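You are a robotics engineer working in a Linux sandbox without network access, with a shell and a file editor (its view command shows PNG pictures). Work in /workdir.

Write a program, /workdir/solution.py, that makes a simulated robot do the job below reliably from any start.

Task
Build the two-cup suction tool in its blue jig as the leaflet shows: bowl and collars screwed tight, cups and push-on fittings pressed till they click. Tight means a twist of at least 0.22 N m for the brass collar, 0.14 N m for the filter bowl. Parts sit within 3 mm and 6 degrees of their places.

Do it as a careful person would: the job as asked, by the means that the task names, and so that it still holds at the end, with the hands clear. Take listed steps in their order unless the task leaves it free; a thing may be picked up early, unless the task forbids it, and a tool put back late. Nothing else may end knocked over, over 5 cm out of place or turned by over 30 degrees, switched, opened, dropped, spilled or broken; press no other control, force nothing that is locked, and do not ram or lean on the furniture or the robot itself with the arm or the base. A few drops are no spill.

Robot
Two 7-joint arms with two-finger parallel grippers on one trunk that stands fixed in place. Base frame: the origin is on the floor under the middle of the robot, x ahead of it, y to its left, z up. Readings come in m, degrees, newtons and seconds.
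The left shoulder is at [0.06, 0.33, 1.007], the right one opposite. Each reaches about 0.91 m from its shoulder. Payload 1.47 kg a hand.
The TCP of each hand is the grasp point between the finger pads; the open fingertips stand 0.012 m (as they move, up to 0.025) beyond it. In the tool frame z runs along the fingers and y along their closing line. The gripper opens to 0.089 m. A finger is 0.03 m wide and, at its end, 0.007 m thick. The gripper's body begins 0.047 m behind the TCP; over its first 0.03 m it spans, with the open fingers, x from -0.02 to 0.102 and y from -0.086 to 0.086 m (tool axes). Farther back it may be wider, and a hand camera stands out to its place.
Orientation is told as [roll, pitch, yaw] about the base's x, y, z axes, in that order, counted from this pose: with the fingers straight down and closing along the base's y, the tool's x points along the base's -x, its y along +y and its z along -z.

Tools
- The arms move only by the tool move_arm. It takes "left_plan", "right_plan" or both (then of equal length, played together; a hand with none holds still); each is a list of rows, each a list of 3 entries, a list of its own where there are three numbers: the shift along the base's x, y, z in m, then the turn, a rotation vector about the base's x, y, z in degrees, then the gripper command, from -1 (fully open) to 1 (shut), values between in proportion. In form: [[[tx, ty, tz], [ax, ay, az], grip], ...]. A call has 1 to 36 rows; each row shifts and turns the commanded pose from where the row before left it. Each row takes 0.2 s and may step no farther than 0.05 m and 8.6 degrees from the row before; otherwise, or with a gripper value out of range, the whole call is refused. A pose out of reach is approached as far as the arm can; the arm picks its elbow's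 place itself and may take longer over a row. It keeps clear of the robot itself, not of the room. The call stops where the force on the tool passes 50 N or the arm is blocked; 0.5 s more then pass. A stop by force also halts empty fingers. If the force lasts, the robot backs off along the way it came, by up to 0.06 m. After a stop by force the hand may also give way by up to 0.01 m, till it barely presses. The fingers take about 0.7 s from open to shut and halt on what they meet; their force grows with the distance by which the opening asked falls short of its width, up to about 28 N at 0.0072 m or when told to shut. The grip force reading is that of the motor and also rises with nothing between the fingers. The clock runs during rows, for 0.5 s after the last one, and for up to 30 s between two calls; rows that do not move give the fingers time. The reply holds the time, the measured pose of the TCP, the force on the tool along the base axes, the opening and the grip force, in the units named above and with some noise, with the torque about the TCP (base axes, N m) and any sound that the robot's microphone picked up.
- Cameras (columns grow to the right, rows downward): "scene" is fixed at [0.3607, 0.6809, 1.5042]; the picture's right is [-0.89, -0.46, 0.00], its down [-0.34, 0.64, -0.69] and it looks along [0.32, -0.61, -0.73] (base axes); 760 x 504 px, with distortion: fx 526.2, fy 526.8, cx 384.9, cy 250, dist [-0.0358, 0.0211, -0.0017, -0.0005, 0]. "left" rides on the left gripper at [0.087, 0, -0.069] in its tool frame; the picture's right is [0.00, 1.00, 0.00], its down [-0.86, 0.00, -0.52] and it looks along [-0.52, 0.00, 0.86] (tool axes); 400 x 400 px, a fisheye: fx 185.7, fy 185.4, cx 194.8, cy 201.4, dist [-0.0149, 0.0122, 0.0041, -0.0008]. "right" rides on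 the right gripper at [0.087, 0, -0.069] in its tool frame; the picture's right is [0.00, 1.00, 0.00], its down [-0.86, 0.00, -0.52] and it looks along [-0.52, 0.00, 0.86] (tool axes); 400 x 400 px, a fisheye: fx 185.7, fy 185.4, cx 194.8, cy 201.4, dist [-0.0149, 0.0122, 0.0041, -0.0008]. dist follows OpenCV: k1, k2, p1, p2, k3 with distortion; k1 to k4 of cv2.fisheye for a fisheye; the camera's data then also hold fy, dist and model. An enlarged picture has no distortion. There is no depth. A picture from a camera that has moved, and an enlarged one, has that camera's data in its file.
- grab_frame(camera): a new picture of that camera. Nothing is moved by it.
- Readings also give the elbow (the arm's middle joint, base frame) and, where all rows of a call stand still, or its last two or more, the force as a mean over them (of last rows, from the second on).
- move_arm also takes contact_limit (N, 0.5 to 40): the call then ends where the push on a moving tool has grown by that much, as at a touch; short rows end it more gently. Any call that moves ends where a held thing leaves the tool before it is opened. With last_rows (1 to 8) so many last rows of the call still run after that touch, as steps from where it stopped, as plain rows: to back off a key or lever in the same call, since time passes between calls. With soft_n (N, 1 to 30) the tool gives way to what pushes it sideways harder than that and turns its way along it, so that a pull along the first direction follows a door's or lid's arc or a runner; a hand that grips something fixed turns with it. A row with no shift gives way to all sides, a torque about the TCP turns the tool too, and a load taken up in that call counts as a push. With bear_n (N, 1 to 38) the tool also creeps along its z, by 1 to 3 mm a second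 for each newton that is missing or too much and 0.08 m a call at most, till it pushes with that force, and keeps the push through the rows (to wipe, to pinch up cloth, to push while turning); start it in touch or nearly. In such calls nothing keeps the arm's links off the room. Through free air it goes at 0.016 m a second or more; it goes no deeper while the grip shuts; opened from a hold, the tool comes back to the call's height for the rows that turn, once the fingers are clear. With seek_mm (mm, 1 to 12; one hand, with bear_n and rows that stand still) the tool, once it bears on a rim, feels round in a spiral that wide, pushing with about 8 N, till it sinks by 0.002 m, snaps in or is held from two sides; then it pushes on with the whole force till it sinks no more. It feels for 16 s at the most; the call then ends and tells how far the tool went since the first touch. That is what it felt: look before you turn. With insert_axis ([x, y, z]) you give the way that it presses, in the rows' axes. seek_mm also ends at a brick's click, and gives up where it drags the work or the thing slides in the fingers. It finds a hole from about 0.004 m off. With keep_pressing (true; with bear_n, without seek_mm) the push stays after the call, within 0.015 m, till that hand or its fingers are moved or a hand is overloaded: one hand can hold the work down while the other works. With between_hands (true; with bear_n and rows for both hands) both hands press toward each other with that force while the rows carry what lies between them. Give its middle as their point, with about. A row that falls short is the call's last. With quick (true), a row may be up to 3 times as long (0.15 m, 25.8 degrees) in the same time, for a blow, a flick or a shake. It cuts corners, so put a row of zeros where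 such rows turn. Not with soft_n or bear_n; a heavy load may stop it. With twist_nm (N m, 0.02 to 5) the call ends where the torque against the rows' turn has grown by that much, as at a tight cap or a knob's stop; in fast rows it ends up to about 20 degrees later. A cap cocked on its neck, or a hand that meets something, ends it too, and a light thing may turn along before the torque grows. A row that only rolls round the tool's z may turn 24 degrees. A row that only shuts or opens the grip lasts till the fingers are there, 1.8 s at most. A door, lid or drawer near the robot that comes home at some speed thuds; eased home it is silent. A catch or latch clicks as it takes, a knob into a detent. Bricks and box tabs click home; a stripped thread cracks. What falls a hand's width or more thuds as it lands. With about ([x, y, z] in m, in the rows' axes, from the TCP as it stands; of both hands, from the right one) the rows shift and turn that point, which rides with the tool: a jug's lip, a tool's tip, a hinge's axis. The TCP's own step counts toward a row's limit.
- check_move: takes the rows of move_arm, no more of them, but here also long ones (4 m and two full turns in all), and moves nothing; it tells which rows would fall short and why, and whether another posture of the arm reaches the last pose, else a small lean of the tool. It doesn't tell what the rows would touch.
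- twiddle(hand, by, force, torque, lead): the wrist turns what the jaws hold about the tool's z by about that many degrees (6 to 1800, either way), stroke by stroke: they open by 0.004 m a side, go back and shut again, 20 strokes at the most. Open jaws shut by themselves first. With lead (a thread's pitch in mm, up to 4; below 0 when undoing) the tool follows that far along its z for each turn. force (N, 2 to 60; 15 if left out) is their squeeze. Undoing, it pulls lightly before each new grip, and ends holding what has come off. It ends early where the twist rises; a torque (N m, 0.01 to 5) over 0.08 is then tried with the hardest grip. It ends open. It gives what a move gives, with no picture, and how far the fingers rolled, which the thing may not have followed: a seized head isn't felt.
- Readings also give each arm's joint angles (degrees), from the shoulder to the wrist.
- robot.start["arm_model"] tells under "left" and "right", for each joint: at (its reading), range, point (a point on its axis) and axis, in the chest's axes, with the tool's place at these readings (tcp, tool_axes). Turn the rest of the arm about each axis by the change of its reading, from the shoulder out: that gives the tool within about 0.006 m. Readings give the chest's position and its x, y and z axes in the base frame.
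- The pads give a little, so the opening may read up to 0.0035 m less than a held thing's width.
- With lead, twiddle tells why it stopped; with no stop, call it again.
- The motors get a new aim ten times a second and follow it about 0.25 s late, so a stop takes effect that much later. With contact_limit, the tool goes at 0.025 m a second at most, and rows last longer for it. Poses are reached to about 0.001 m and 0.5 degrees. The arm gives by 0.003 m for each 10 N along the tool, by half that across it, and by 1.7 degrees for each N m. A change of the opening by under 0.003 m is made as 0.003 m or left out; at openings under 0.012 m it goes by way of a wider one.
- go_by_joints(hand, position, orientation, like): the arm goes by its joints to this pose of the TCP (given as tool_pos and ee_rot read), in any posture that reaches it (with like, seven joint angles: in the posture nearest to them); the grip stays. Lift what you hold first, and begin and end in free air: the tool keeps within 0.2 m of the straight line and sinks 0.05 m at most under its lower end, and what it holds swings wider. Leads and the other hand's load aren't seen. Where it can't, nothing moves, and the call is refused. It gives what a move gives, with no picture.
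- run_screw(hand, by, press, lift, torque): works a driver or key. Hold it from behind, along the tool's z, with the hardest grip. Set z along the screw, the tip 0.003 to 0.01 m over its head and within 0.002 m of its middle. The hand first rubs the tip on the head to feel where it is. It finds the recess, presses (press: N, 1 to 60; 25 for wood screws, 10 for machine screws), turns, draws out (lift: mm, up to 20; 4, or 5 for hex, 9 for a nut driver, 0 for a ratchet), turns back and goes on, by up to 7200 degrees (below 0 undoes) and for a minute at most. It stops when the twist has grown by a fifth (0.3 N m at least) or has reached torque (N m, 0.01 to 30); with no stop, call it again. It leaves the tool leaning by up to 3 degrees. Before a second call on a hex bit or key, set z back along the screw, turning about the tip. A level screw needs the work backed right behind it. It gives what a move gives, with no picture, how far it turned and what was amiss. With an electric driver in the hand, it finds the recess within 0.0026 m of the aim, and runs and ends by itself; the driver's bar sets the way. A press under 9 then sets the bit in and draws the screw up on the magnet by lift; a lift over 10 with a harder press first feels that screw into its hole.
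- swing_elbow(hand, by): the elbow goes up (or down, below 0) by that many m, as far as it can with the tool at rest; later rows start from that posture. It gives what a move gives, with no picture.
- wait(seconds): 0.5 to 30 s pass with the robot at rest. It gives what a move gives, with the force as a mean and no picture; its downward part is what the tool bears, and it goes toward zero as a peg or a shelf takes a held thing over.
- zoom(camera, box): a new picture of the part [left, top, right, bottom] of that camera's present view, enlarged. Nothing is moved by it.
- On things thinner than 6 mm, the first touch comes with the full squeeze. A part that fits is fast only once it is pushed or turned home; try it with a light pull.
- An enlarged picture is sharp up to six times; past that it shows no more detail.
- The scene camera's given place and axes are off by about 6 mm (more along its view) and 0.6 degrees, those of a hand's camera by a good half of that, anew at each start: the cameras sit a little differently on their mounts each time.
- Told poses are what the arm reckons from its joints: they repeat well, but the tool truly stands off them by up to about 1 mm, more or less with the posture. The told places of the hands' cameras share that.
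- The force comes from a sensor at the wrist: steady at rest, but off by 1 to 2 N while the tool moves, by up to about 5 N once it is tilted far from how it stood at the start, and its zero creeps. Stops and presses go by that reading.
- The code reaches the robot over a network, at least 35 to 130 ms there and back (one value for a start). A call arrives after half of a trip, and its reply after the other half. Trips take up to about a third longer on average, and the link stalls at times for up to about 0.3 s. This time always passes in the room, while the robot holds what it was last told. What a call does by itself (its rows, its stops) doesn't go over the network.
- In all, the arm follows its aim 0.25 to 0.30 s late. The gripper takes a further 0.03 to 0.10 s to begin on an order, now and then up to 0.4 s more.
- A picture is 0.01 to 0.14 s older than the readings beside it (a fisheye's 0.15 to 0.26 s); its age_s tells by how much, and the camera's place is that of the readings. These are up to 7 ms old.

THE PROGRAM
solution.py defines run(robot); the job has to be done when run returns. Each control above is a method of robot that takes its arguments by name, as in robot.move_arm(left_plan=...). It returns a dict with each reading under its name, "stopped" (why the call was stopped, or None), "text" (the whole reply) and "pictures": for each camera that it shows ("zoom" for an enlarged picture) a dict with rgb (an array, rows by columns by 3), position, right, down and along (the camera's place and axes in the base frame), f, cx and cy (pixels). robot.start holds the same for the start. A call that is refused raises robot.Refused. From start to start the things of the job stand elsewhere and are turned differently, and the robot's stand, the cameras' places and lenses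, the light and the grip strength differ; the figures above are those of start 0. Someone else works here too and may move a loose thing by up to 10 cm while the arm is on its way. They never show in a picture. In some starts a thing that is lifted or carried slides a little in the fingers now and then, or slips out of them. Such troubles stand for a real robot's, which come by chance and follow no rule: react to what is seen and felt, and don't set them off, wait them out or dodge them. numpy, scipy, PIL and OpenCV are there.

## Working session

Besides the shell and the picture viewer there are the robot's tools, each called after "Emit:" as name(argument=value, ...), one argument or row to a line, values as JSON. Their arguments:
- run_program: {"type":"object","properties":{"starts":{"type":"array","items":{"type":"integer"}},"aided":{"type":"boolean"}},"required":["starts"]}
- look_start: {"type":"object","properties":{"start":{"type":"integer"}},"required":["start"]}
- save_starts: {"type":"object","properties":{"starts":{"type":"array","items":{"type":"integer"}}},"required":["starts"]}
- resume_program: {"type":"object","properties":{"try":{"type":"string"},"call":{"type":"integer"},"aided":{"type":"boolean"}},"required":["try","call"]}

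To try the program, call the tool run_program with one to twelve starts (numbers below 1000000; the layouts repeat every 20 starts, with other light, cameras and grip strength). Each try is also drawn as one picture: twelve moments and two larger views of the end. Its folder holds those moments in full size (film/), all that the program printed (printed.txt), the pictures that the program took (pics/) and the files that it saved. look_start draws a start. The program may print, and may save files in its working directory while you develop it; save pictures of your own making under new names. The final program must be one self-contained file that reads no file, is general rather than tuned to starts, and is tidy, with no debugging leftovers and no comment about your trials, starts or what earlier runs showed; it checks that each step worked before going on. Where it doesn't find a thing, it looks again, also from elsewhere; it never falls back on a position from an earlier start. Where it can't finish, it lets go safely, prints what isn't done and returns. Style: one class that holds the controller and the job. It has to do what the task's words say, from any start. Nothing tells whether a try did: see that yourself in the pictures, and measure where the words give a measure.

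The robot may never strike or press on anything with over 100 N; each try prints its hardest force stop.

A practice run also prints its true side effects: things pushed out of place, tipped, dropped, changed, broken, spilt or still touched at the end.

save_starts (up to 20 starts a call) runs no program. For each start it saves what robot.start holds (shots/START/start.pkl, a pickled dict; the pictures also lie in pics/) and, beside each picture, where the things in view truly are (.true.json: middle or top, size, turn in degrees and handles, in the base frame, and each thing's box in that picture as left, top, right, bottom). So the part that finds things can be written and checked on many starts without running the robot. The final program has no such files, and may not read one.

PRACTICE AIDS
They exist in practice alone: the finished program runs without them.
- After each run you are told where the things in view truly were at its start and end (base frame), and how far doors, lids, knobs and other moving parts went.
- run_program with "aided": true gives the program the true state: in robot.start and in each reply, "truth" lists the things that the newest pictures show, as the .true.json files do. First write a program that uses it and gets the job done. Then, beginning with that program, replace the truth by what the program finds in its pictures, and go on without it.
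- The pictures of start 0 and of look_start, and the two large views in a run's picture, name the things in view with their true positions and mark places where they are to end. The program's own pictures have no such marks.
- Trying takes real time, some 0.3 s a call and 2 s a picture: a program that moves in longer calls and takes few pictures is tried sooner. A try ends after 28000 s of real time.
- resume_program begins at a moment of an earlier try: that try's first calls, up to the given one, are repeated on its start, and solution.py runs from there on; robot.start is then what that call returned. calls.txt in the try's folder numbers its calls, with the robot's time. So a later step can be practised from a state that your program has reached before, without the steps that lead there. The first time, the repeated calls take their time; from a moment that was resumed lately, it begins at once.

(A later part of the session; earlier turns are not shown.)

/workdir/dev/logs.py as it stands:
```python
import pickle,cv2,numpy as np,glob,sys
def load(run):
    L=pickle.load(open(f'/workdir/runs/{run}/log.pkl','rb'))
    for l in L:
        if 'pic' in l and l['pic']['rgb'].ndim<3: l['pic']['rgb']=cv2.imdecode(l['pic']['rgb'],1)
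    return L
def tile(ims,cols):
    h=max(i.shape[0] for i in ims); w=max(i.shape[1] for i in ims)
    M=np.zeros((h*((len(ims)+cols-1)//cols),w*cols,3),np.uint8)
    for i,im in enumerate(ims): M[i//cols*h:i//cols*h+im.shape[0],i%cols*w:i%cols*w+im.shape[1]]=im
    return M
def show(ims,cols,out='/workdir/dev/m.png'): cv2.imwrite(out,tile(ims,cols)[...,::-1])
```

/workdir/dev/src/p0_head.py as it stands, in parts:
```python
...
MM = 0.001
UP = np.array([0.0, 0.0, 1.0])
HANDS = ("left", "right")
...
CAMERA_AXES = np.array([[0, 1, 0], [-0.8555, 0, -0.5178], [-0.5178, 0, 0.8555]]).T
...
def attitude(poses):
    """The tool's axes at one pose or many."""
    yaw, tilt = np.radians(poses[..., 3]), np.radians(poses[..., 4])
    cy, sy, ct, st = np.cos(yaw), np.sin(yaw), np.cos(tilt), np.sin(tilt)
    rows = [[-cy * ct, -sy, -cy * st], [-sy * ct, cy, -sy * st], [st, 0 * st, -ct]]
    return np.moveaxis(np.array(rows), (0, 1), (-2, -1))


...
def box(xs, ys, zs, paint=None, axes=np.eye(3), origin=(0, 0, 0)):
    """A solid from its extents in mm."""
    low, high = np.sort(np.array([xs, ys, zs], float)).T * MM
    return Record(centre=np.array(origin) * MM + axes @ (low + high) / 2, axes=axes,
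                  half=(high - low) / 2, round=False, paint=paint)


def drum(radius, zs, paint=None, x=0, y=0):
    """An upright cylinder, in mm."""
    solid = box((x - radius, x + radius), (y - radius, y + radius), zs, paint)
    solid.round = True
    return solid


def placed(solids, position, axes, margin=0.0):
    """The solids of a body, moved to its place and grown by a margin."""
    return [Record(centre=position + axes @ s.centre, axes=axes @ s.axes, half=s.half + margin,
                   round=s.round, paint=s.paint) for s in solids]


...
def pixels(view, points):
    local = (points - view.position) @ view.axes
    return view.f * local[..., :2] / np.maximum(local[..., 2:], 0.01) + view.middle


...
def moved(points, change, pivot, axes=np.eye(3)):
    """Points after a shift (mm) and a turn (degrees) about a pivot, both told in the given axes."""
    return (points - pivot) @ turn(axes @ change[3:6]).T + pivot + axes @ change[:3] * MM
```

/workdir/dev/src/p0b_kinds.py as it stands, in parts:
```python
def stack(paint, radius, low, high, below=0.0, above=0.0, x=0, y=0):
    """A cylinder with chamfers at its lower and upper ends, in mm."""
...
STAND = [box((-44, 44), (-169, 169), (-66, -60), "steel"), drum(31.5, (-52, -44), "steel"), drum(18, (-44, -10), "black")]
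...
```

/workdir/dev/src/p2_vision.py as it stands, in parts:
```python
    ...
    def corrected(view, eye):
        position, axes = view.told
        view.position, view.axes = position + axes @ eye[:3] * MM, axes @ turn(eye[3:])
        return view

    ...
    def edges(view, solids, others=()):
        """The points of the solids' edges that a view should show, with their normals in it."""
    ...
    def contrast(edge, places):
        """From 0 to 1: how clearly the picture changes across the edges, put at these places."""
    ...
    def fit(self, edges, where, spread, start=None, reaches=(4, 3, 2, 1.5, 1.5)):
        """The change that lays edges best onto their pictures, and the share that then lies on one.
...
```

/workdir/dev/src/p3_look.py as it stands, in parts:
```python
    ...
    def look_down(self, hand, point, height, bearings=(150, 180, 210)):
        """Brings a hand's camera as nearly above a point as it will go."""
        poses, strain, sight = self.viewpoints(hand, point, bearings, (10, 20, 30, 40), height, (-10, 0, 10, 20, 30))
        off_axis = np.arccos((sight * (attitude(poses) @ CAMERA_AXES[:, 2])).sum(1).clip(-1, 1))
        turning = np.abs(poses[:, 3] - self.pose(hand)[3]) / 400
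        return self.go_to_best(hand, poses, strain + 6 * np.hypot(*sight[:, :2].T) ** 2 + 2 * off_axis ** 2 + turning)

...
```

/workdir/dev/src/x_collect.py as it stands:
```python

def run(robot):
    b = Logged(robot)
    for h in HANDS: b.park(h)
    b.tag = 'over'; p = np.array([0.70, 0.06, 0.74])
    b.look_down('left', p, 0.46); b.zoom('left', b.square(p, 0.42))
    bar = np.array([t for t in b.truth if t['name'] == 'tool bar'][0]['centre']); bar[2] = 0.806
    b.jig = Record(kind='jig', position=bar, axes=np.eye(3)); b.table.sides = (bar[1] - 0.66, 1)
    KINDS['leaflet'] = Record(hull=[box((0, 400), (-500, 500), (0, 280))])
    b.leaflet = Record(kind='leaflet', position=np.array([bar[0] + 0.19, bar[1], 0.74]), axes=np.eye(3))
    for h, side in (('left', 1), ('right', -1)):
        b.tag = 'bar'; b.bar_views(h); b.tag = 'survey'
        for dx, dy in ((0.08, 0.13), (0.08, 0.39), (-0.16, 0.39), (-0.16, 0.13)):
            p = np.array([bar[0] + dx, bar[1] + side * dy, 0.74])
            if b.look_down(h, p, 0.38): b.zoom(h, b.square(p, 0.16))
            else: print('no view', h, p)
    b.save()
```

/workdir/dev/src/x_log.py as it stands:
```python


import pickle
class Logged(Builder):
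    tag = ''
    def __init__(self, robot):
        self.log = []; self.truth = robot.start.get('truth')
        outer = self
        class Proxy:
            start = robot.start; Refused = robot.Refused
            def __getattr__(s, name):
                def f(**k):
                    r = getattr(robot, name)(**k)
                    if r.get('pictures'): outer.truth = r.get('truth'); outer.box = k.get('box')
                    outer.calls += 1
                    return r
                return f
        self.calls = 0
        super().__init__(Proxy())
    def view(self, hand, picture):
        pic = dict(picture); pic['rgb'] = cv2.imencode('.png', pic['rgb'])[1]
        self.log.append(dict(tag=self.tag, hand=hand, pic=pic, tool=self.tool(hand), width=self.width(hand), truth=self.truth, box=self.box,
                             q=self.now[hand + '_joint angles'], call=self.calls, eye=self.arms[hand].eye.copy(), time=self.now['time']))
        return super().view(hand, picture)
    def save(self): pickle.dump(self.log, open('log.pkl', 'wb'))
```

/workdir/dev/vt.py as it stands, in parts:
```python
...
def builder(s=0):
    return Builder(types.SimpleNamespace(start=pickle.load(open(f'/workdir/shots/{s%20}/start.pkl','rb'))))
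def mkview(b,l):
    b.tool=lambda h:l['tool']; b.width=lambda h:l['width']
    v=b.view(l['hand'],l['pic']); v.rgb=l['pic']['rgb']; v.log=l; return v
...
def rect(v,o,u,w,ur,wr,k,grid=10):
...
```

View /workdir/dev/m.png

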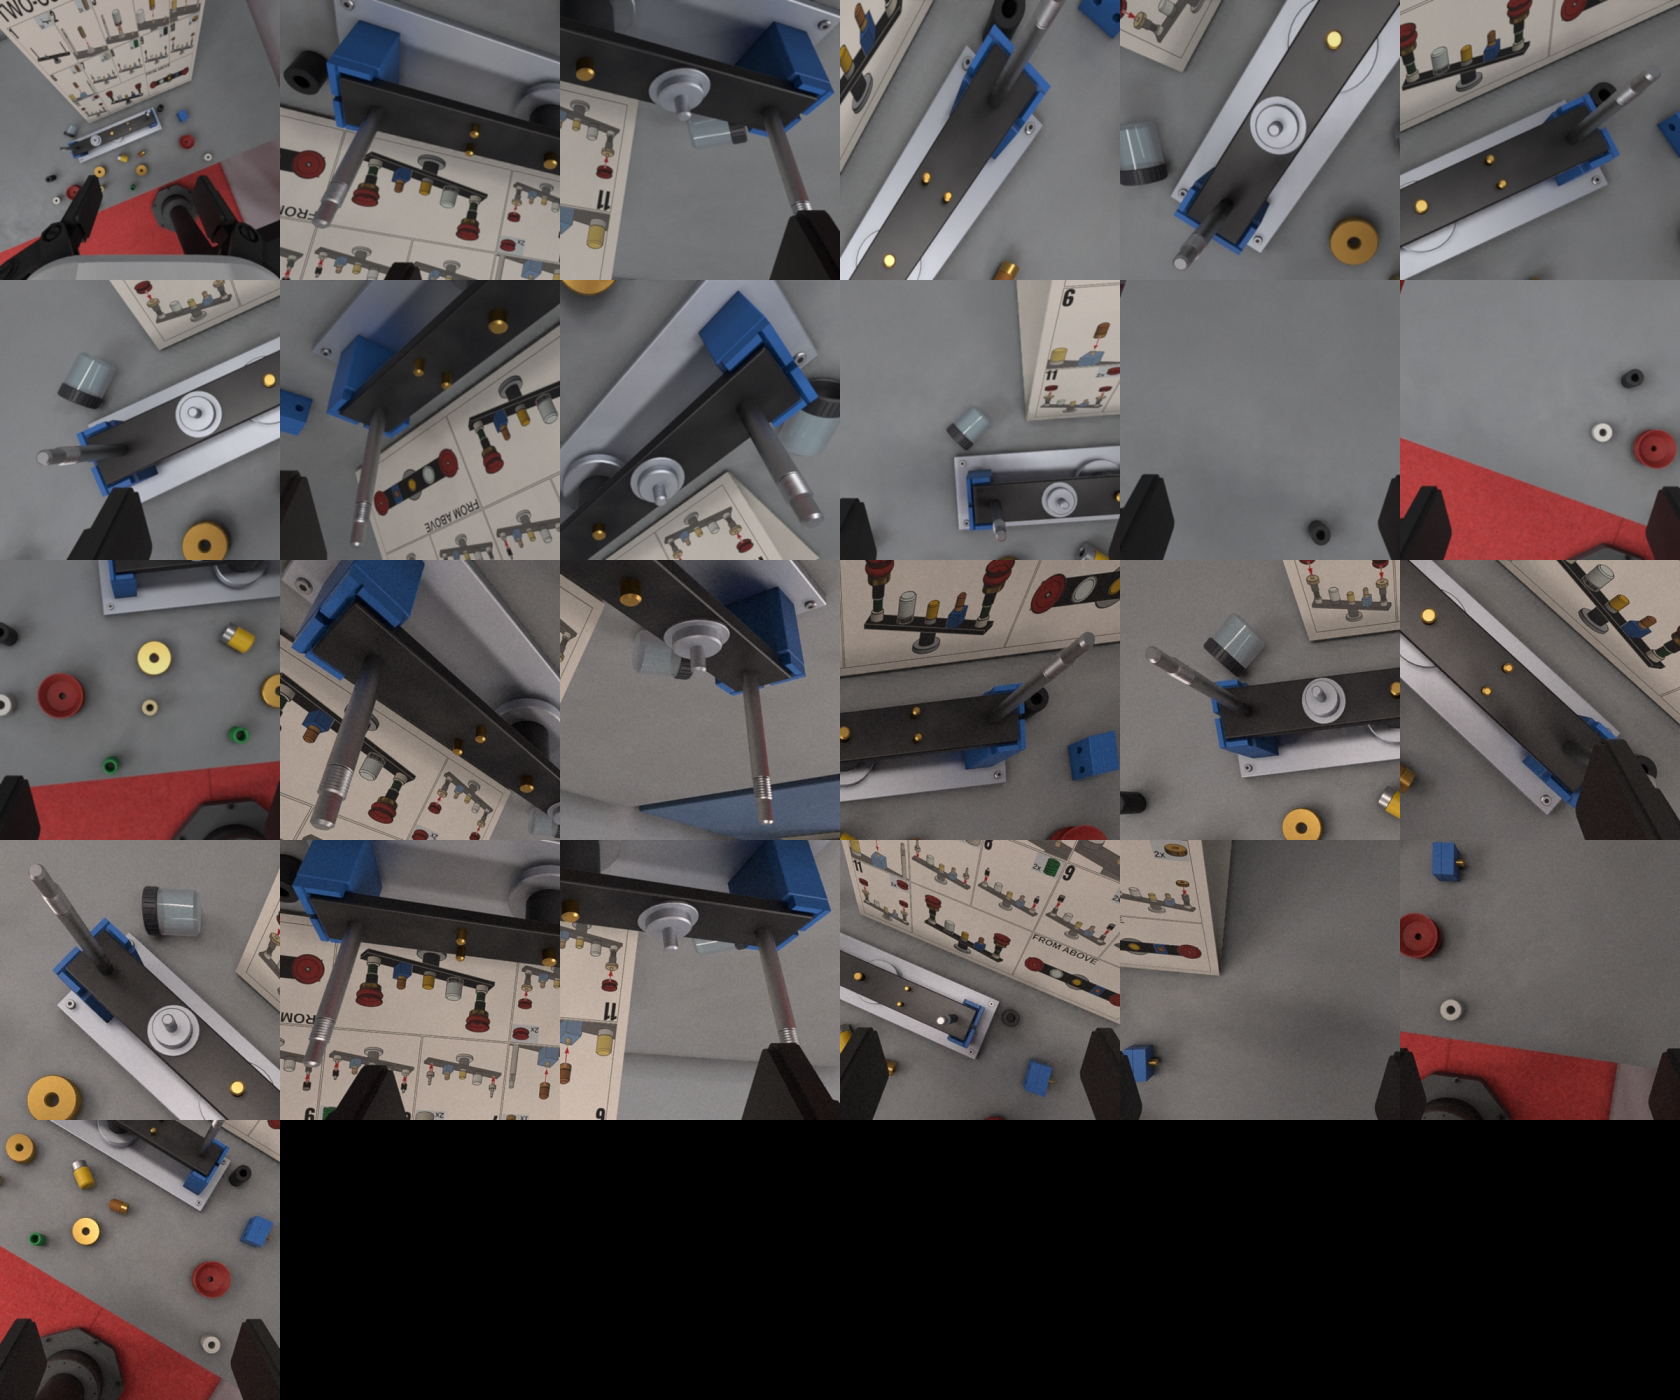

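```bash
cd /workdir/dev; python3 - <<'E'
s=open('src/p3_look.py').read()
s=s.replace('''(10, 20, 30, 40), height, (-10, 0, 10, 20, 30))
        off_axis = np.arccos((sight * (attitude(poses) @ CAMERA_AXES[:, 2])).sum(1).clip(-1, 1))
''','''(10, 20, 30, 40), height, (10, 20))
''').replace(" + 2 * off_axis ** 2 + turning"," + turning")
open('src/p3_look.py','w').write(s)
E
python3 build.py ../solution.py p0_head.py p0b_kinds.py p1_motion.py p2_vision.py p3_look.py x_log.py x_collect.py
```

```text
(no output)
```

Emit:
run_program(
  starts=[0,1,3,4,6,8,9,12,15,17],
  aided=true,
)

```text
start 0: the program ran to its end; ended at 87 s after 64 calls; force stops 0; side effects: none; picture: runs/016_start0/film.png
truly, at the start (base frame, m): guide bush middle [0.741, 0.364, 0.748], turned -86.0 degrees; stem spring middle [0.615, 0.33, 0.752], turned -62.0 degrees; stem sleeve middle [0.571, 0.147, 0.753], turned 82.0 degrees; guide bush middle [0.58, -0.223, 0.748], turned 138.0 degrees; stem spring middle [0.527, 0.132, 0.752], turned -135.0 degrees; stem sleeve middle [0.79, 0.083, 0.753], turned -176.0 degrees; filter element middle [0.705, 0.412, 0.755], turned 67.0 degrees; brass collar middle [0.748, 0.302, 0.746], turned -94.0 degrees; bellows cup middle [0.577, 0.233, 0.752], turned 13.0 degrees; brass collar middle [0.777, -0.123, 0.746], turned -43.0 degrees; bellows cup middle [0.68, -0.283, 0.752], turned -157.0 degrees; filter bowl middle [0.584, -0.12, 0.757], turned -148.0 degrees; vacuum sensor middle [0.552, 0.385, 0.752], turned -148.0 degrees; vacuum ejector middle [0.521, 0.005, 0.753], turned 47.0 degrees; bronze silencer middle [0.766, -0.062, 0.749], turned -165.0 degrees; tool bar middle [0.68, 0.09, 0.825], turned -90.0 degrees
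truly, at the end (base frame, m): guide bush middle [0.741, 0.364, 0.748], turned -86.0 degrees; stem spring middle [0.615, 0.33, 0.752], turned -62.0 degrees; stem sleeve middle [0.571, 0.147, 0.753], turned 82.0 degrees; guide bush middle [0.58, -0.223, 0.748], turned 138.0 degrees; stem spring middle [0.527, 0.132, 0.752], turned -135.0 degrees; stem sleeve middle [0.79, 0.083, 0.753], turned -176.0 degrees; filter element middle [0.705, 0.412, 0.755], turned 67.0 degrees; brass collar middle [0.748, 0.302, 0.746], turned -94.0 degrees; bellows cup middle [0.577, 0.233, 0.752], turned 13.0 degrees; brass collar middle [0.777, -0.123, 0.746], turned -43.0 degrees; bellows cup middle [0.68, -0.283, 0.752], turned -157.0 degrees; filter bowl middle [0.584, -0.12, 0.757], turned -148.0 degrees; vacuum sensor middle [0.552, 0.385, 0.752], turned -148.0 degrees; vacuum ejector middle [0.521, 0.005, 0.753], turned 47.0 degrees; bronze silencer middle [0.766, -0.062, 0.749], turned -165.0 degrees; tool bar middle [0.68, 0.09, 0.825], turned -90.0 degrees

start 1: the program ran to its end; ended at 91 s after 64 calls; force stops 0; side effects: none; picture: runs/016_start1/film.png
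truly, at the start (base frame, m): guide bush middle [0.543, 0.132, 0.748], turned 31.0 degrees; stem spring middle [0.469, 0.242, 0.752], turned -93.0 degrees; stem sleeve middle [0.545, 0.048, 0.753], turned -41.0 degrees; guide bush middle [0.498, -0.098, 0.748], turned -116.0 degrees; stem spring middle [0.763, -0.048, 0.752], turned 107.0 degrees; stem sleeve middle [0.573, -0.122, 0.753], turned 101.0 degrees; filter element middle [0.65, 0.344, 0.755], turned -97.0 degrees; brass collar middle [0.771, 0.442, 0.746], turned -144.0 degrees; bellows cup middle [0.577, 0.441, 0.752], turned -58.0 degrees; brass collar middle [0.571, -0.054, 0.746], turned -42.0 degrees; bellows cup middle [0.718, -0.194, 0.752], turned 146.0 degrees; filter bowl middle [0.767, 0.128, 0.757], turned -62.0 degrees; vacuum sensor middle [0.645, -0.163, 0.752], turned 15.0 degrees; vacuum ejector middle [0.525, 0.303, 0.753], turned -67.0 degrees; bronze silencer middle [0.77, 0.197, 0.749], turned 46.0 degrees
truly, at the end (base frame, m): guide bush middle [0.543, 0.132, 0.748], turned 31.0 degrees; stem spring middle [0.469, 0.242, 0.752], turned -93.0 degrees; stem sleeve middle [0.545, 0.048, 0.753], turned -41.0 degrees; guide bush middle [0.498, -0.098, 0.748], turned -116.0 degrees; stem spring middle [0.763, -0.048, 0.752], turned 107.0 degrees; stem sleeve middle [0.573, -0.122, 0.753], turned 101.0 degrees; filter element middle [0.65, 0.344, 0.755], turned -97.0 degrees; brass collar middle [0.771, 0.442, 0.746], turned -144.0 degrees; bellows cup middle [0.577, 0.441, 0.752], turned -58.0 degrees; brass collar middle [0.571, -0.054, 0.746], turned -42.0 degrees; bellows cup middle [0.718, -0.194, 0.752], turned 146.0 degrees; filter bowl middle [0.767, 0.128, 0.757], turned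 -62.0 degrees; vacuum sensor middle [0.645, -0.163, 0.752], turned 15.0 degrees; vacuum ejector middle [0.525, 0.303, 0.753], turned -67.0 degrees; bronze silencer middle [0.77, 0.197, 0.749], turned 46.0 degrees; tool bar middle [0.68, 0.14, 0.825], turned -90.0 degrees

start 3: the program ran to its end; ended at 85 s after 64 calls; force stops 0; side effects: none; picture: runs/016_start3/film.png
truly, at the start (base frame, m): guide bush middle [0.576, 0.466, 0.748], turned -135.0 degrees; stem spring middle [0.492, -0.004, 0.752], turned 158.0 degrees; stem sleeve middle [0.456, 0.081, 0.753], turned 1.0 degrees; guide bush middle [0.555, -0.028, 0.748], turned -85.0 degrees; stem spring middle [0.645, -0.215, 0.752], turned -120.0 degrees; stem sleeve middle [0.544, 0.058, 0.753], turned -10.0 degrees; filter element middle [0.664, 0.563, 0.755], turned -77.0 degrees; brass collar middle [0.548, 0.124, 0.746], turned 49.0 degrees; bellows cup middle [0.708, 0.389, 0.752], turned -82.0 degrees; brass collar middle [0.579, -0.365, 0.746], turned -175.0 degrees; bellows cup middle [0.469, -0.1, 0.752], turned -21.0 degrees; filter bowl middle [0.585, -0.165, 0.757], turned -148.0 degrees; vacuum sensor middle [0.428, 0.266, 0.752], turned -111.0 degrees; vacuum ejector middle [0.652, -0.153, 0.753], turned -108.0 degrees; bronze silencer middle [0.64, -0.262, 0.749], turned -82.0 degrees; tool bar middle [0.63, 0.09, 0.825], turned -90.0 degrees
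truly, at the end (base frame, m): guide bush middle [0.576, 0.466, 0.748], turned -135.0 degrees; stem spring middle [0.492, -0.004, 0.752], turned 158.0 degrees; stem sleeve middle [0.456, 0.081, 0.753], turned 1.0 degrees; guide bush middle [0.555, -0.028, 0.748], turned -85.0 degrees; stem spring middle [0.645, -0.215, 0.752], turned -120.0 degrees; stem sleeve middle [0.544, 0.058, 0.753], turned -10.0 degrees; filter element middle [0.664, 0.563, 0.755], turned -77.0 degrees; brass collar middle [0.548, 0.124, 0.746], turned 49.0 degrees; bellows cup middle [0.708, 0.389, 0.752], turned -82.0 degrees; brass collar middle [0.579, -0.365, 0.746], turned -175.0 degrees; bellows cup middle [0.469, -0.1, 0.752], turned -21.0 degrees; filter bowl middle [0.585, -0.165, 0.757], turned -148.0 degrees; vacuum sensor middle [0.428, 0.266, 0.752], turned -111.0 degrees; vacuum ejector middle [0.652, -0.153, 0.753], turned -108.0 degrees; bronze silencer middle [0.64, -0.262, 0.749], turned -82.0 degrees; tool bar middle [0.63, 0.09, 0.825], turned -90.0 degrees

start 4: the program ran to its end; ended at 88 s after 64 calls; force stops 0; side effects: none; picture: runs/016_start4/film.png
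truly, at the start (base frame, m): guide bush middle [0.543, 0.186, 0.748], turned -25.0 degrees; stem spring middle [0.529, -0.027, 0.752], turned -34.0 degrees; stem sleeve middle [0.778, 0.137, 0.753], turned -3.0 degrees; guide bush middle [0.584, -0.032, 0.748], turned -171.0 degrees; stem spring middle [0.586, -0.315, 0.752], turned 97.0 degrees; stem sleeve middle [0.515, -0.24, 0.753], turned -41.0 degrees; filter element middle [0.564, 0.133, 0.755], turned -13.0 degrees; brass collar middle [0.594, 0.352, 0.746], turned 127.0 degrees; bellows cup middle [0.662, 0.473, 0.752], turned -31.0 degrees; brass collar middle [0.657, -0.341, 0.746], turned -42.0 degrees; bellows cup middle [0.489, -0.36, 0.752], turned 64.0 degrees; filter bowl middle [0.52, 0.355, 0.757], turned 118.0 degrees; vacuum sensor middle [0.783, -0.053, 0.752], turned 80.0 degrees; vacuum ejector middle [0.698, -0.189, 0.753], turned -117.0 degrees; bronze silencer middle [0.565, -0.173, 0.749], turned 166.0 degrees; tool bar middle [0.68, 0.04, 0.825], turned -90.0 degrees
truly, at the end (base frame, m): guide bush middle [0.543, 0.186, 0.748], turned -25.0 degrees; stem spring middle [0.529, -0.027, 0.752], turned -34.0 degrees; stem sleeve middle [0.778, 0.137, 0.753], turned -3.0 degrees; guide bush middle [0.584, -0.032, 0.748], turned -171.0 degrees; stem spring middle [0.586, -0.315, 0.752], turned 97.0 degrees; stem sleeve middle [0.515, -0.24, 0.753], turned -41.0 degrees; filter element middle [0.564, 0.133, 0.755], turned -13.0 degrees; brass collar middle [0.594, 0.352, 0.746], turned 127.0 degrees; bellows cup middle [0.662, 0.473, 0.752], turned -31.0 degrees; brass collar middle [0.657, -0.341, 0.746], turned -42.0 degrees; bellows cup middle [0.489, -0.36, 0.752], turned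 64.0 degrees; filter bowl middle [0.52, 0.355, 0.757], turned 118.0 degrees; vacuum sensor middle [0.783, -0.053, 0.752], turned 80.0 degrees; vacuum ejector middle [0.698, -0.189, 0.753], turned -117.0 degrees; bronze silencer middle [0.565, -0.173, 0.749], turned 166.0 degrees; tool bar middle [0.68, 0.04, 0.825], turned -90.0 degrees

start 6: the program ran to its end; ended at 85 s after 64 calls; force stops 0; side effects: none; picture: runs/016_start6/film.png
truly, at the start (base frame, m): guide bush middle [0.511, 0.413, 0.748], turned -141.0 degrees; stem spring middle [0.44, -0.041, 0.752], turned -51.0 degrees; stem sleeve middle [0.512, 0.055, 0.753], turned -176.0 degrees; guide bush middle [0.629, -0.221, 0.748], turned 162.0 degrees; stem spring middle [0.521, -0.29, 0.752], turned -85.0 degrees; stem sleeve middle [0.753, -0.351, 0.753], turned 54.0 degrees; filter element middle [0.477, 0.151, 0.755], turned -109.0 degrees; brass collar middle [0.727, 0.097, 0.746], turned 143.0 degrees; bellows cup middle [0.601, 0.292, 0.752], turned -29.0 degrees; brass collar middle [0.456, -0.3, 0.746], turned 179.0 degrees; bellows cup middle [0.53, -0.231, 0.752], turned -2.0 degrees; filter bowl middle [0.554, -0.154, 0.757], turned 155.0 degrees; vacuum sensor middle [0.426, 0.242, 0.752], turned -109.0 degrees; vacuum ejector middle [0.721, -0.033, 0.753], turned 129.0 degrees; bronze silencer middle [0.398, -0.073, 0.749], turned -91.0 degrees; tool bar middle [0.63, -0.01, 0.825], turned -90.0 degrees
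truly, at the end (base frame, m): guide bush middle [0.511, 0.413, 0.748], turned -141.0 degrees; stem spring middle [0.44, -0.041, 0.752], turned -51.0 degrees; stem sleeve middle [0.512, 0.055, 0.753], turned -176.0 degrees; guide bush middle [0.629, -0.221, 0.748], turned 162.0 degrees; stem spring middle [0.521, -0.29, 0.752], turned -85.0 degrees; stem sleeve middle [0.753, -0.351, 0.753], turned 54.0 degrees; filter element middle [0.477, 0.151, 0.755], turned -109.0 degrees; brass collar middle [0.727, 0.097, 0.746], turned 143.0 degrees; bellows cup middle [0.601, 0.292, 0.752], turned -29.0 degrees; brass collar middle [0.456, -0.3, 0.746], turned 179.0 degrees; bellows cup middle [0.53, -0.231, 0.752], turned -2.0 degrees; filter bowl middle [0.554, -0.154, 0.757], turned 155.0 degrees; vacuum sensor middle [0.426, 0.242, 0.752], turned -109.0 degrees; vacuum ejector middle [0.721, -0.033, 0.753], turned 129.0 degrees; bronze silencer middle [0.398, -0.073, 0.749], turned -91.0 degrees; tool bar middle [0.63, -0.01, 0.825], turned -90.0 degrees

start 8: the program ran to its end; ended at 89 s after 64 calls; force stops 0; side effects: none; picture: runs/016_start8/film.png
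truly, at the start (base frame, m): guide bush middle [0.505, 0.391, 0.748], turned 67.0 degrees; stem spring middle [0.548, -0.001, 0.752], turned -72.0 degrees; stem sleeve middle [0.469, 0.019, 0.753], turned -13.0 degrees; guide bush middle [0.586, -0.312, 0.748], turned 91.0 degrees; stem spring middle [0.547, -0.118, 0.752], turned -146.0 degrees; stem sleeve middle [0.511, -0.163, 0.753], turned 62.0 degrees; filter element middle [0.827, 0.261, 0.755], turned 152.0 degrees; brass collar middle [0.575, 0.416, 0.746], turned -75.0 degrees; bellows cup middle [0.525, 0.192, 0.752], turned 150.0 degrees; brass collar middle [0.77, -0.28, 0.746], turned 103.0 degrees; bellows cup middle [0.725, -0.381, 0.752], turned 135.0 degrees; filter bowl middle [0.774, -0.017, 0.757], turned -40.0 degrees; vacuum sensor middle [0.588, -0.183, 0.752], turned -115.0 degrees; vacuum ejector middle [0.523, -0.299, 0.753], turned 172.0 degrees; bronze silencer middle [0.591, -0.239, 0.749], turned 79.0 degrees; tool bar middle [0.68, -0.01, 0.825], turned -90.0 degrees
truly, at the end (base frame, m): guide bush middle [0.505, 0.391, 0.748], turned 67.0 degrees; stem spring middle [0.548, -0.001, 0.752], turned -72.0 degrees; stem sleeve middle [0.469, 0.019, 0.753], turned -13.0 degrees; guide bush middle [0.586, -0.312, 0.748], turned 91.0 degrees; stem spring middle [0.547, -0.118, 0.752], turned -146.0 degrees; stem sleeve middle [0.511, -0.163, 0.753], turned 62.0 degrees; filter element middle [0.827, 0.261, 0.755], turned 152.0 degrees; brass collar middle [0.575, 0.416, 0.746], turned -75.0 degrees; bellows cup middle [0.525, 0.192, 0.752], turned 150.0 degrees; brass collar middle [0.77, -0.28, 0.746], turned 103.0 degrees; bellows cup middle [0.725, -0.381, 0.752], turned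 135.0 degrees; filter bowl middle [0.774, -0.017, 0.757], turned -40.0 degrees; vacuum sensor middle [0.588, -0.183, 0.752], turned -115.0 degrees; vacuum ejector middle [0.523, -0.299, 0.753], turned 172.0 degrees; bronze silencer middle [0.591, -0.239, 0.749], turned 79.0 degrees; tool bar middle [0.68, -0.01, 0.825], turned -90.0 degrees

start 9: the program ran to its end; ended at 82 s after 64 calls; force stops 0; side effects: none; picture: runs/016_start9/film.png
truly, at the start (base frame, m): guide bush middle [0.7, 0.288, 0.748], turned 64.0 degrees; stem spring middle [0.657, 0.475, 0.752], turned 89.0 degrees; stem sleeve middle [0.794, 0.214, 0.753], turned 121.0 degrees; guide bush middle [0.761, -0.255, 0.748], turned -165.0 degrees; stem spring middle [0.516, -0.271, 0.752], turned -77.0 degrees; stem sleeve middle [0.589, -0.058, 0.753], turned -85.0 degrees; filter element middle [0.563, 0.22, 0.755], turned 52.0 degrees; brass collar middle [0.594, 0.133, 0.746], turned -112.0 degrees; bellows cup middle [0.496, 0.19, 0.752], turned -56.0 degrees; brass collar middle [0.615, -0.217, 0.746], turned 8.0 degrees; bellows cup middle [0.64, -0.301, 0.752], turned -94.0 degrees; filter bowl middle [0.565, 0.327, 0.757], turned -108.0 degrees; vacuum sensor middle [0.801, 0.016, 0.752], turned 63.0 degrees; vacuum ejector middle [0.525, 0.05, 0.753], turned 84.0 degrees; bronze silencer middle [0.559, -0.141, 0.749], turned 75.0 degrees; tool bar middle [0.68, 0.04, 0.825], turned -90.0 degrees
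truly, at the end (base frame, m): guide bush middle [0.7, 0.288, 0.748], turned 64.0 degrees; stem spring middle [0.657, 0.475, 0.752], turned 89.0 degrees; stem sleeve middle [0.794, 0.214, 0.753], turned 121.0 degrees; guide bush middle [0.761, -0.255, 0.748], turned -165.0 degrees; stem spring middle [0.516, -0.271, 0.752], turned -77.0 degrees; stem sleeve middle [0.589, -0.058, 0.753], turned -85.0 degrees; filter element middle [0.563, 0.22, 0.755], turned 52.0 degrees; brass collar middle [0.594, 0.133, 0.746], turned -112.0 degrees; bellows cup middle [0.496, 0.19, 0.752], turned -56.0 degrees; brass collar middle [0.615, -0.217, 0.746], turned 8.0 degrees; bellows cup middle [0.64, -0.301, 0.752], turned -94.0 degrees; filter bowl middle [0.565, 0.327, 0.757], turned -108.0 degrees; vacuum sensor middle [0.801, 0.016, 0.752], turned 63.0 degrees; vacuum ejector middle [0.525, 0.05, 0.753], turned 84.0 degrees; bronze silencer middle [0.559, -0.141, 0.749], turned 75.0 degrees; tool bar middle [0.68, 0.04, 0.825], turned -90.0 degrees

start 12: the program ran to its end; ended at 85 s after 64 calls; force stops 0; side effects: none; picture: runs/016_start12/film.png
truly, at the start (base frame, m): guide bush middle [0.598, 0.143, 0.748], turned -147.0 degrees; stem spring middle [0.559, 0.207, 0.752], turned 24.0 degrees; stem sleeve middle [0.548, 0.402, 0.753], turned 34.0 degrees; guide bush middle [0.718, -0.365, 0.748], turned -88.0 degrees; stem spring middle [0.541, -0.117, 0.752], turned -50.0 degrees; stem sleeve middle [0.606, 0.034, 0.753], turned 33.0 degrees; filter element middle [0.537, 0.095, 0.755], turned 168.0 degrees; brass collar middle [0.627, 0.351, 0.746], turned -97.0 degrees; bellows cup middle [0.752, 0.355, 0.752], turned 164.0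 degrees; brass collar middle [0.538, -0.222, 0.746], turned -84.0 degrees; bellows cup middle [0.647, -0.211, 0.752], turned -95.0 degrees; filter bowl middle [0.56, 0.347, 0.757], turned 95.0 degrees; vacuum sensor middle [0.629, 0.234, 0.752], turned 80.0 degrees; vacuum ejector middle [0.633, -0.075, 0.753], turned -6.0 degrees; bronze silencer middle [0.768, -0.18, 0.749], turned 132.0 degrees
truly, at the end (base frame, m): guide bush middle [0.598, 0.143, 0.748], turned -147.0 degrees; stem spring middle [0.559, 0.207, 0.752], turned 24.0 degrees; stem sleeve middle [0.548, 0.402, 0.753], turned 34.0 degrees; guide bush middle [0.718, -0.365, 0.748], turned -88.0 degrees; stem spring middle [0.541, -0.117, 0.752], turned -50.0 degrees; stem sleeve middle [0.606, 0.034, 0.753], turned 33.0 degrees; filter element middle [0.537, 0.095, 0.755], turned 168.0 degrees; brass collar middle [0.627, 0.351, 0.746], turned -97.0 degrees; bellows cup middle [0.752, 0.355, 0.752], turned 164.0 degrees; brass collar middle [0.538, -0.222, 0.746], turned -84.0 degrees; bellows cup middle [0.647, -0.211, 0.752], turned -95.0 degrees; filter bowl middle [0.56, 0.347, 0.757], turned 95.0 degrees; vacuum sensor middle [0.629, 0.234, 0.752], turned 80.0 degrees; vacuum ejector middle [0.633, -0.075, 0.753], turned -6.0 degrees; bronze silencer middle [0.768, -0.18, 0.749], turned 132.0 degrees; tool bar middle [0.73, 0.09, 0.825], turned -90.0 degrees

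start 15: the program ran to its end; ended at 89 s after 64 calls; force stops 0; side effects: none; picture: runs/016_start15/film.png
truly, at the start (base frame, m): guide bush middle [0.6, 0.402, 0.748], turned 19.0 degrees; stem spring middle [0.569, 0.081, 0.752], turned 106.0 degrees; stem sleeve middle [0.821, 0.114, 0.753], turned -69.0 degrees; guide bush middle [0.51, -0.195, 0.748], turned -84.0 degrees; stem spring middle [0.559, -0.244, 0.752], turned 61.0 degrees; stem sleeve middle [0.595, -0.008, 0.753], turned -37.0 degrees; filter element middle [0.53, 0.128, 0.755], turned -21.0 degrees; brass collar middle [0.699, 0.503, 0.746], turned 80.0 degrees; bellows cup middle [0.777, 0.293, 0.752], turned 124.0 degrees; brass collar middle [0.568, -0.182, 0.746], turned 64.0 degrees; bellows cup middle [0.741, -0.153, 0.752], turned -133.0 degrees; filter bowl middle [0.569, 0.484, 0.757], turned 125.0 degrees; vacuum sensor middle [0.59, 0.226, 0.752], turned 166.0 degrees; vacuum ejector middle [0.589, -0.103, 0.753], turned 69.0 degrees; bronze silencer middle [0.646, 0.09, 0.749], turned -101.0 degrees
truly, at the end (base frame, m): guide bush middle [0.6, 0.402, 0.748], turned 19.0 degrees; stem spring middle [0.569, 0.081, 0.752], turned 106.0 degrees; stem sleeve middle [0.821, 0.114, 0.753], turned -69.0 degrees; guide bush middle [0.51, -0.195, 0.748], turned -84.0 degrees; stem spring middle [0.559, -0.244, 0.752], turned 61.0 degrees; stem sleeve middle [0.595, -0.008, 0.753], turned -37.0 degrees; filter element middle [0.53, 0.128, 0.755], turned -21.0 degrees; brass collar middle [0.699, 0.503, 0.746], turned 80.0 degrees; bellows cup middle [0.777, 0.293, 0.752], turned 124.0 degrees; brass collar middle [0.568, -0.182, 0.746], turned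 64.0 degrees; bellows cup middle [0.741, -0.153, 0.752], turned -133.0 degrees; filter bowl middle [0.569, 0.484, 0.757], turned 125.0 degrees; vacuum sensor middle [0.59, 0.226, 0.752], turned 166.0 degrees; vacuum ejector middle [0.589, -0.103, 0.753], turned 69.0 degrees; bronze silencer middle [0.646, 0.09, 0.749], turned -101.0 degrees; tool bar middle [0.73, 0.09, 0.825], turned -90.0 degrees

start 17: the program ran to its end; ended at 83 s after 64 calls; force stops 0; side effects: none; picture: runs/016_start17/film.png
truly, at the start (base frame, m): guide bush middle [0.599, 0.224, 0.748], turned 53.0 degrees; stem spring middle [0.592, -0.02, 0.752], turned -82.0 degrees; stem sleeve middle [0.525, 0.11, 0.753], turned 159.0 degrees; guide bush middle [0.662, -0.269, 0.748], turned -97.0 degrees; stem spring middle [0.488, -0.212, 0.752], turned 97.0 degrees; stem sleeve middle [0.536, -0.111, 0.753], turned 159.0 degrees; filter element middle [0.573, 0.167, 0.755], turned 69.0 degrees; brass collar middle [0.787, 0.28, 0.746], turned 168.0 degrees; bellows cup middle [0.79, 0.45, 0.752], turned 43.0 degrees; brass collar middle [0.509, -0.334, 0.746], turned 26.0 degrees; bellows cup middle [0.701, -0.179, 0.752], turned 172.0 degrees; filter bowl middle [0.511, 0.217, 0.757], turned -85.0 degrees; vacuum sensor middle [0.544, -0.265, 0.752], turned 56.0 degrees; vacuum ejector middle [0.552, -0.167, 0.753], turned -16.0 degrees; bronze silencer middle [0.774, -0.32, 0.749], turned 56.0 degrees; tool bar middle [0.68, 0.04, 0.825], turned -90.0 degrees
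truly, at the end (base frame, m): guide bush middle [0.599, 0.224, 0.748], turned 53.0 degrees; stem spring middle [0.592, -0.02, 0.752], turned -82.0 degrees; stem sleeve middle [0.525, 0.11, 0.753], turned 159.0 degrees; guide bush middle [0.662, -0.269, 0.748], turned -97.0 degrees; stem spring middle [0.488, -0.212, 0.752], turned 97.0 degrees; stem sleeve middle [0.536, -0.111, 0.753], turned 159.0 degrees; filter element middle [0.573, 0.167, 0.755], turned 69.0 degrees; brass collar middle [0.787, 0.28, 0.746], turned 168.0 degrees; bellows cup middle [0.79, 0.45, 0.752], turned 43.0 degrees; brass collar middle [0.509, -0.334, 0.746], turned 26.0 degrees; bellows cup middle [0.701, -0.179, 0.752], turned 172.0 degrees; filter bowl middle [0.511, 0.217, 0.757], turned -85.0 degrees; vacuum sensor middle [0.544, -0.265, 0.752], turned 56.0 degrees; vacuum ejector middle [0.552, -0.167, 0.753], turned -16.0 degrees; bronze silencer middle [0.774, -0.32, 0.749], turned 56.0 degrees; tool bar middle [0.68, 0.04, 0.825], turned -90.0 degrees
```

```bash
cd /workdir/dev; cat >> vt.py <<'E'
RUNS={0:'016',1:'016',2:'015',3:'016',4:'016',6:'016',8:'016',9:'016',12:'016',15:'016',17:'016'}
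def survey(s): return load(f'{RUNS[s]}_start{s}')
def barpos(L):
    p=np.array([t for l in L for t in l['truth'] if t['name']=='tool bar'][0]['centre']); p[2]=0.806; return p
def dimedges(b,v,make,d0,pos,axes,others=()):
    """edge samples with their derivative by the dims"""
    base=placed(make(d0),pos,axes); out=[]
    var=[placed(make(d0+0.01*e),pos,axes) for e in np.eye(len(d0))]
    P=[];N=[];D=[]
    for i,s in enumerate(base):
        e=b.edges(v,[s],[*base,*others])
        if not len(e.points): continue
        loc=(e.points-s.centre)@s.axes/np.maximum(s.half,1e-9)
        P.append(e.points);N.append(e.normals); D.append(np.stack([(w[i].centre+(loc*w[i].half)@w[i].axes.T-e.points)/0.01 for w in var],-1))
    return Record(view=v,points=np.vstack(P),normals=np.vstack(N),D=np.vstack(D))
E
cat > t4.py <<'E'
from vt import *
import copy
names='bw bl bt fr fh fy br bh pr ph nr nh px py er eh sy sr sh tr th tc'.split()
d0=np.array([19,147,10,18,1.5,60,13.5,9,4,23,5,11,9.5,60,3,11,125,5,79,4,91,1.5])
def make(d):
    bw,bl,bt,fr,fh,fy,br,bh,pr,ph,nr,nh,px,py,er,eh,sy,sr,sh,tr,th,tc=d
    return ([box((-bw, bw), (-bl, bl), (-bt, 0), "black"), drum(fr, (0, fh), "steel", y=fy)]
       + stack("steel", br, fh, bh, 0, 0.8, y=fy) + stack("steel", pr, bh, ph, 0, 1.2, y=fy)
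       + stack("brass", nr, 0, nh, 0, 1.5)
       + [s for x in (-px, px) for s in stack("brass", er, 0, eh, 0, 1.2, x, -py)]
       + [s for y in (-sy, sy) for s in stack("steel", sr, 0, sh, y=y) + stack("steel", tr, sh, th, 0, tc, y=y)])
data={s:survey(s) for s in RUNS}
for rnd in range(2):
  D=[]
  for s,L in data.items():
    b=builder(s); pos=barpos(L)
    for h in HANDS:
        V=[mkview(b,l) for l in L if l['hand']==h and l['tag']=='bar']
        E=[dimedges(b,v,make,d0,pos,np.eye(3),placed(STAND,pos,np.eye(3))) for v in V]
        n=len(d0)
        for k,e in enumerate(E):
            e.k=k//2
            g=np.array([[x,y] for x in range(-14,15) for y in range(-14,15)],float); p=pixels(e.view,e.points)
            e.shift=g[b.contrast(e,p[None]+g[:,None]).mean(1).argmax()]; e.target=p+e.shift
        def where(e,c):
            v=b.corrected(copy.copy(e.view),c[6:12])
            return pixels(v,moved(e.points+e.D@c[24:],c,pos)+c[12+3*e.k:15+3*e.k]*MM)
        from scipy.optimize import least_squares
        sp=np.array([3,3,3,1e-3,1e-3,1]+[3,3,3,.4,.4,.4]+[.5]*12)
        r=least_squares(lambda c:np.concatenate([(where(e,np.r_[c,np.zeros(n)])-e.target).mean(0) for e in E]+[c/sp]),np.zeros(24),loss='soft_l1')
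        sp[3:5]=0
        c,sh=b.fit(E,where,np.r_[sp,np.zeros(n)],np.r_[r.x,np.zeros(n)],reaches=(4,3,2,2))
        if rnd: print(s,h,c[:6],c[6:12],round(sh,2),np.abs(c[12:24]).max().round(2))
        sp[:3]=0.5; c[:3]=0.5*c[:3]
        c2,sh=b.fit(E,where,np.r_[sp,np.ones(n)*2],c,reaches=(2,1.5,1.5,1.2)); D.append(c2[24:])
  d0=d0+np.median(D,0); print(dict(zip(names,d0.round(2).tolist()))); print(np.std(D,0))
E
time python3 t4.py
```

```text
{'bw': 19.41, 'bl': 147.01, 'bt': 9.13, 'fr': 17.83, 'fh': 1.67, 'fy': 60.15, 'br': 13.31, 'bh': 9.25, 'pr': 3.98, 'ph': 23.23, 'nr': 5.21, 'nh': 10.57, 'px': 10.0, 'py': 60.12, 'er': 2.99, 'eh': 10.31, 'sy': 125.16, 'sr': 4.95, 'sh': 78.52, 'tr': 4.01, 'th': 91.08, 'tc': 1.23}
[0.22 0.59 0.69 0.14 0.35 0.28 0.11 0.32 0.03 0.31 0.17 0.29 0.08 0.32 0.19 0.26 0.6  0.05 0.48 0.04 0.46 0.07]
0 left [ 0.41  1.41 -1.32  0.    0.   -0.  ] [-0.15 -0.61 -3.72 -0.23 -0.21 -0.24] 0.84 0.32
0 right [-0.17 -0.62  0.31 -0.    0.   -0.05] [-1.69  2.59 -1.26  0.14 -0.19  0.1 ] 0.87 0.42
1 left [-0.46  0.96 -0.62 -0.   -0.    0.02] [-5.73 -2.18 -1.76 -0.25 -0.43 -0.11] 0.84 0.28
1 right [0.87 0.39 0.07 0.   0.   0.21] [-0.7   1.19 -4.48  0.17  0.28 -0.07] 0.85 0.92
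2 left [-0.5   1.07 -0.46 -0.   -0.    0.01] [-3.01 -3.88  0.98 -0.02 -0.21 -0.25] 0.82 0.61
2 right [ 0.77  0.39  0.84  0.   -0.    0.08] [-0.16 -1.57  3.09 -0.13  0.22 -0.29] 0.83 0.65
3 left [-0.16  1.21  0.25  0.    0.    0.19] [-0.56 -1.5  -0.69 -0.09  0.2   0.12] 0.86 0.29
3 right [ 0.01 -1.11  1.45 -0.    0.   -0.32] [ 5.11 -1.48  0.64 -0.23 -0.26  0.19] 0.88 0.55
4 left [ 0.05 -0.64  0.31  0.    0.   -0.07] [-0.3  -0.59  0.44 -0.26  0.21  0.33] 0.85 0.2
4 right [-0.61  1.29  1.08  0.   -0.   -0.09] [ 2.99  0.48  2.02 -0.43 -0.4  -0.  ] 0.88 0.37
6 left [ 1.19  0.38 -1.06  0.   -0.    0.11] [-0.29 -6.35 -8.22 -0.29 -0.21 -0.26] 0.74 0.98
6 right [ 0.76 -0.28  1.22  0.   -0.   -0.3 ] [-0.01 -2.03  1.93 -0.11 -0.25  0.19] 0.87 0.34
8 left [-1.49  1.2   0.73  0.   -0.   -0.45] [ 6.39 -0.86  1.39 -0.13 -0.24  0.19] 0.8 0.31
8 right [ 0.46  0.18  1.96  0.   -0.   -0.03] [ 0.35 -3.15 -2.93 -0.4  -0.25  0.14] 0.91 0.31
9 left [-0.45  0.88  0.66  0.   -0.    0.16] [ 1.   -0.42  1.53  0.29 -0.22 -0.3 ] 0.87 0.33
9 right [1.58 1.04 0.62 0.   0.   0.02] [-2.23 -2.01 -1.17  0.02  0.04  0.39] 0.88 0.5
12 left [0.2  0.23 0.49 0.   0.   0.03] [-1.81 -0.76  3.59 -0.19  0.47  0.02] 0.86 0.19
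12 right [-0.6  -0.49  0.11  0.    0.   -0.1 ] [ 1.24 -2.56 -2.8  -0.36  0.04  0.61] 0.89 0.55
15 left [ 0.52  0.01  1.08  0.   -0.   -0.12] [ 1.95 -2.67  1.16  0.04  0.07 -0.  ] 0.86 0.19
15 right [-0.12 -0.65  0.1  -0.    0.   -0.17] [ 1.52 -2.25 -3.59 -0.49 -0.14  0.42] 0.88 0.42
17 left [-1.02  0.04  1.06  0.   -0.   -0.16] [-4.18 -1.42  4.28 -0.16 -0.17 -0.01] 0.86 0.33
17 right [ 1.7   0.77  2.13  0.    0.   -0.13] [ 1.21 -0.68 -3.26 -0.21  0.11  0.31] 0.9 0.53
{'bw': 19.67, 'bl': 146.6, 'bt': 8.59, 'fr': 17.83, 'fh': 2.1, 'fy': 60.05, 'br': 13.24, 'bh': 9.66, 'pr': 3.98, 'ph': 23.69, 'nr': 5.17, 'nh': 10.89, 'px': 10.01, 'py': 60.13, 'er': 2.98, 'eh': 10.58, 'sy': 125.05, 'sr': 4.95, 'sh': 78.54, 'tr': 4.0, 'th': 91.57, 'tc': 1.23}
[0.18 0.62 0.3  0.1  0.2  0.31 0.08 0.19 0.02 0.23 0.09 0.18 0.06 0.35 0.11 0.27 0.67 0.03 0.46 0.03 0.46 0.22]
real	0m54.116s
user	1m11.620s
sys	0m2.655s
```

```bash
cd /workdir/dev; python3 - <<'E'
from vt import *
ims=[]
L=pickle.load(open('../runs/012_start0/log.pkl','rb'))
ims=[l['pic']['rgb'] for l in L[1:4]]
c=[]
for s in RUNS:
    b=builder(s)
    for l in survey(s):
        if l['tag']!='bar': continue
        v=mkview(b,l)
        for t in l['truth']:
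            if t['name']=='bellows cup':
                p=np.array(t['centre']); u=pixels(v,p); d=p-v.position
                if (u>60).all() and (u<340).all(): c.append((np.degrees(np.arccos(-d[2]/np.linalg.norm(d))),v,p))
c.sort(key=lambda x:-x[0])
for a,v,p in c[:5]:
    d=p-v.position; w=np.cross(d,UP); w/=np.linalg.norm(w); print(a)
    ims.append(rect(v,p-[0,0,.012],w,-UP,(-33,33),(-50,16),6))
show(ims,4)
E
```

```text
68.46318211423625
66.58739705777059
64.23872437126876
61.75214714163467
59.86439776553318
```

View /workdir/dev/m.png

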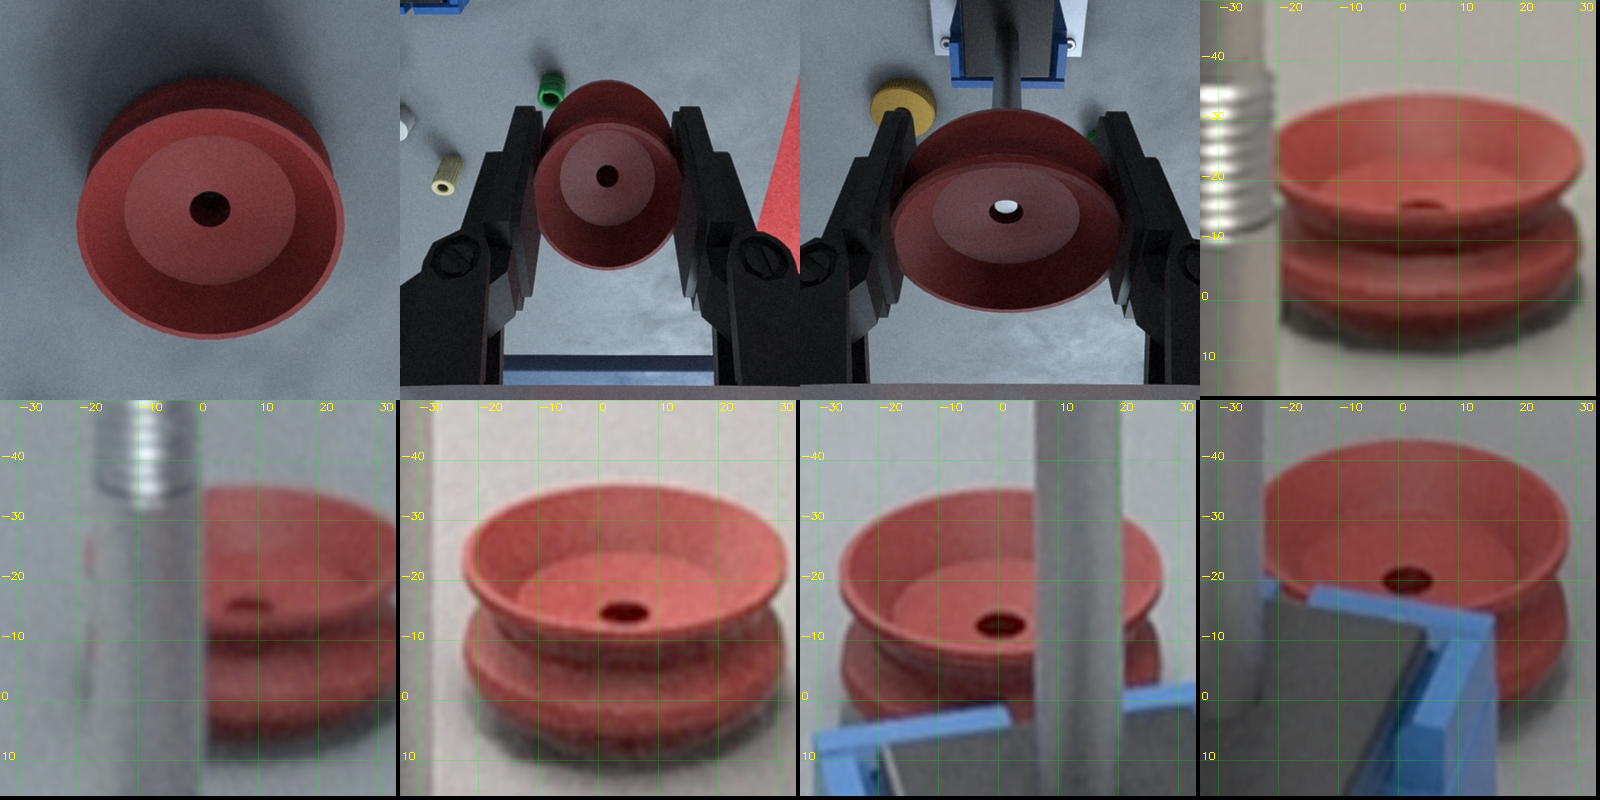

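```bash
cd /workdir/dev; python3 - <<'E'
from vt import *
ims=[]
for s in RUNS:
    b=builder(s); v=mkview(b,survey(s)[0]); 
    ims.append(cv2.resize(v.rgb,None,fx=1,fy=1))
    if s==0: print(v.position,v.f)
show(ims,4)
E
```

```text
[0.7  0.06 1.2 ] 182.5
```

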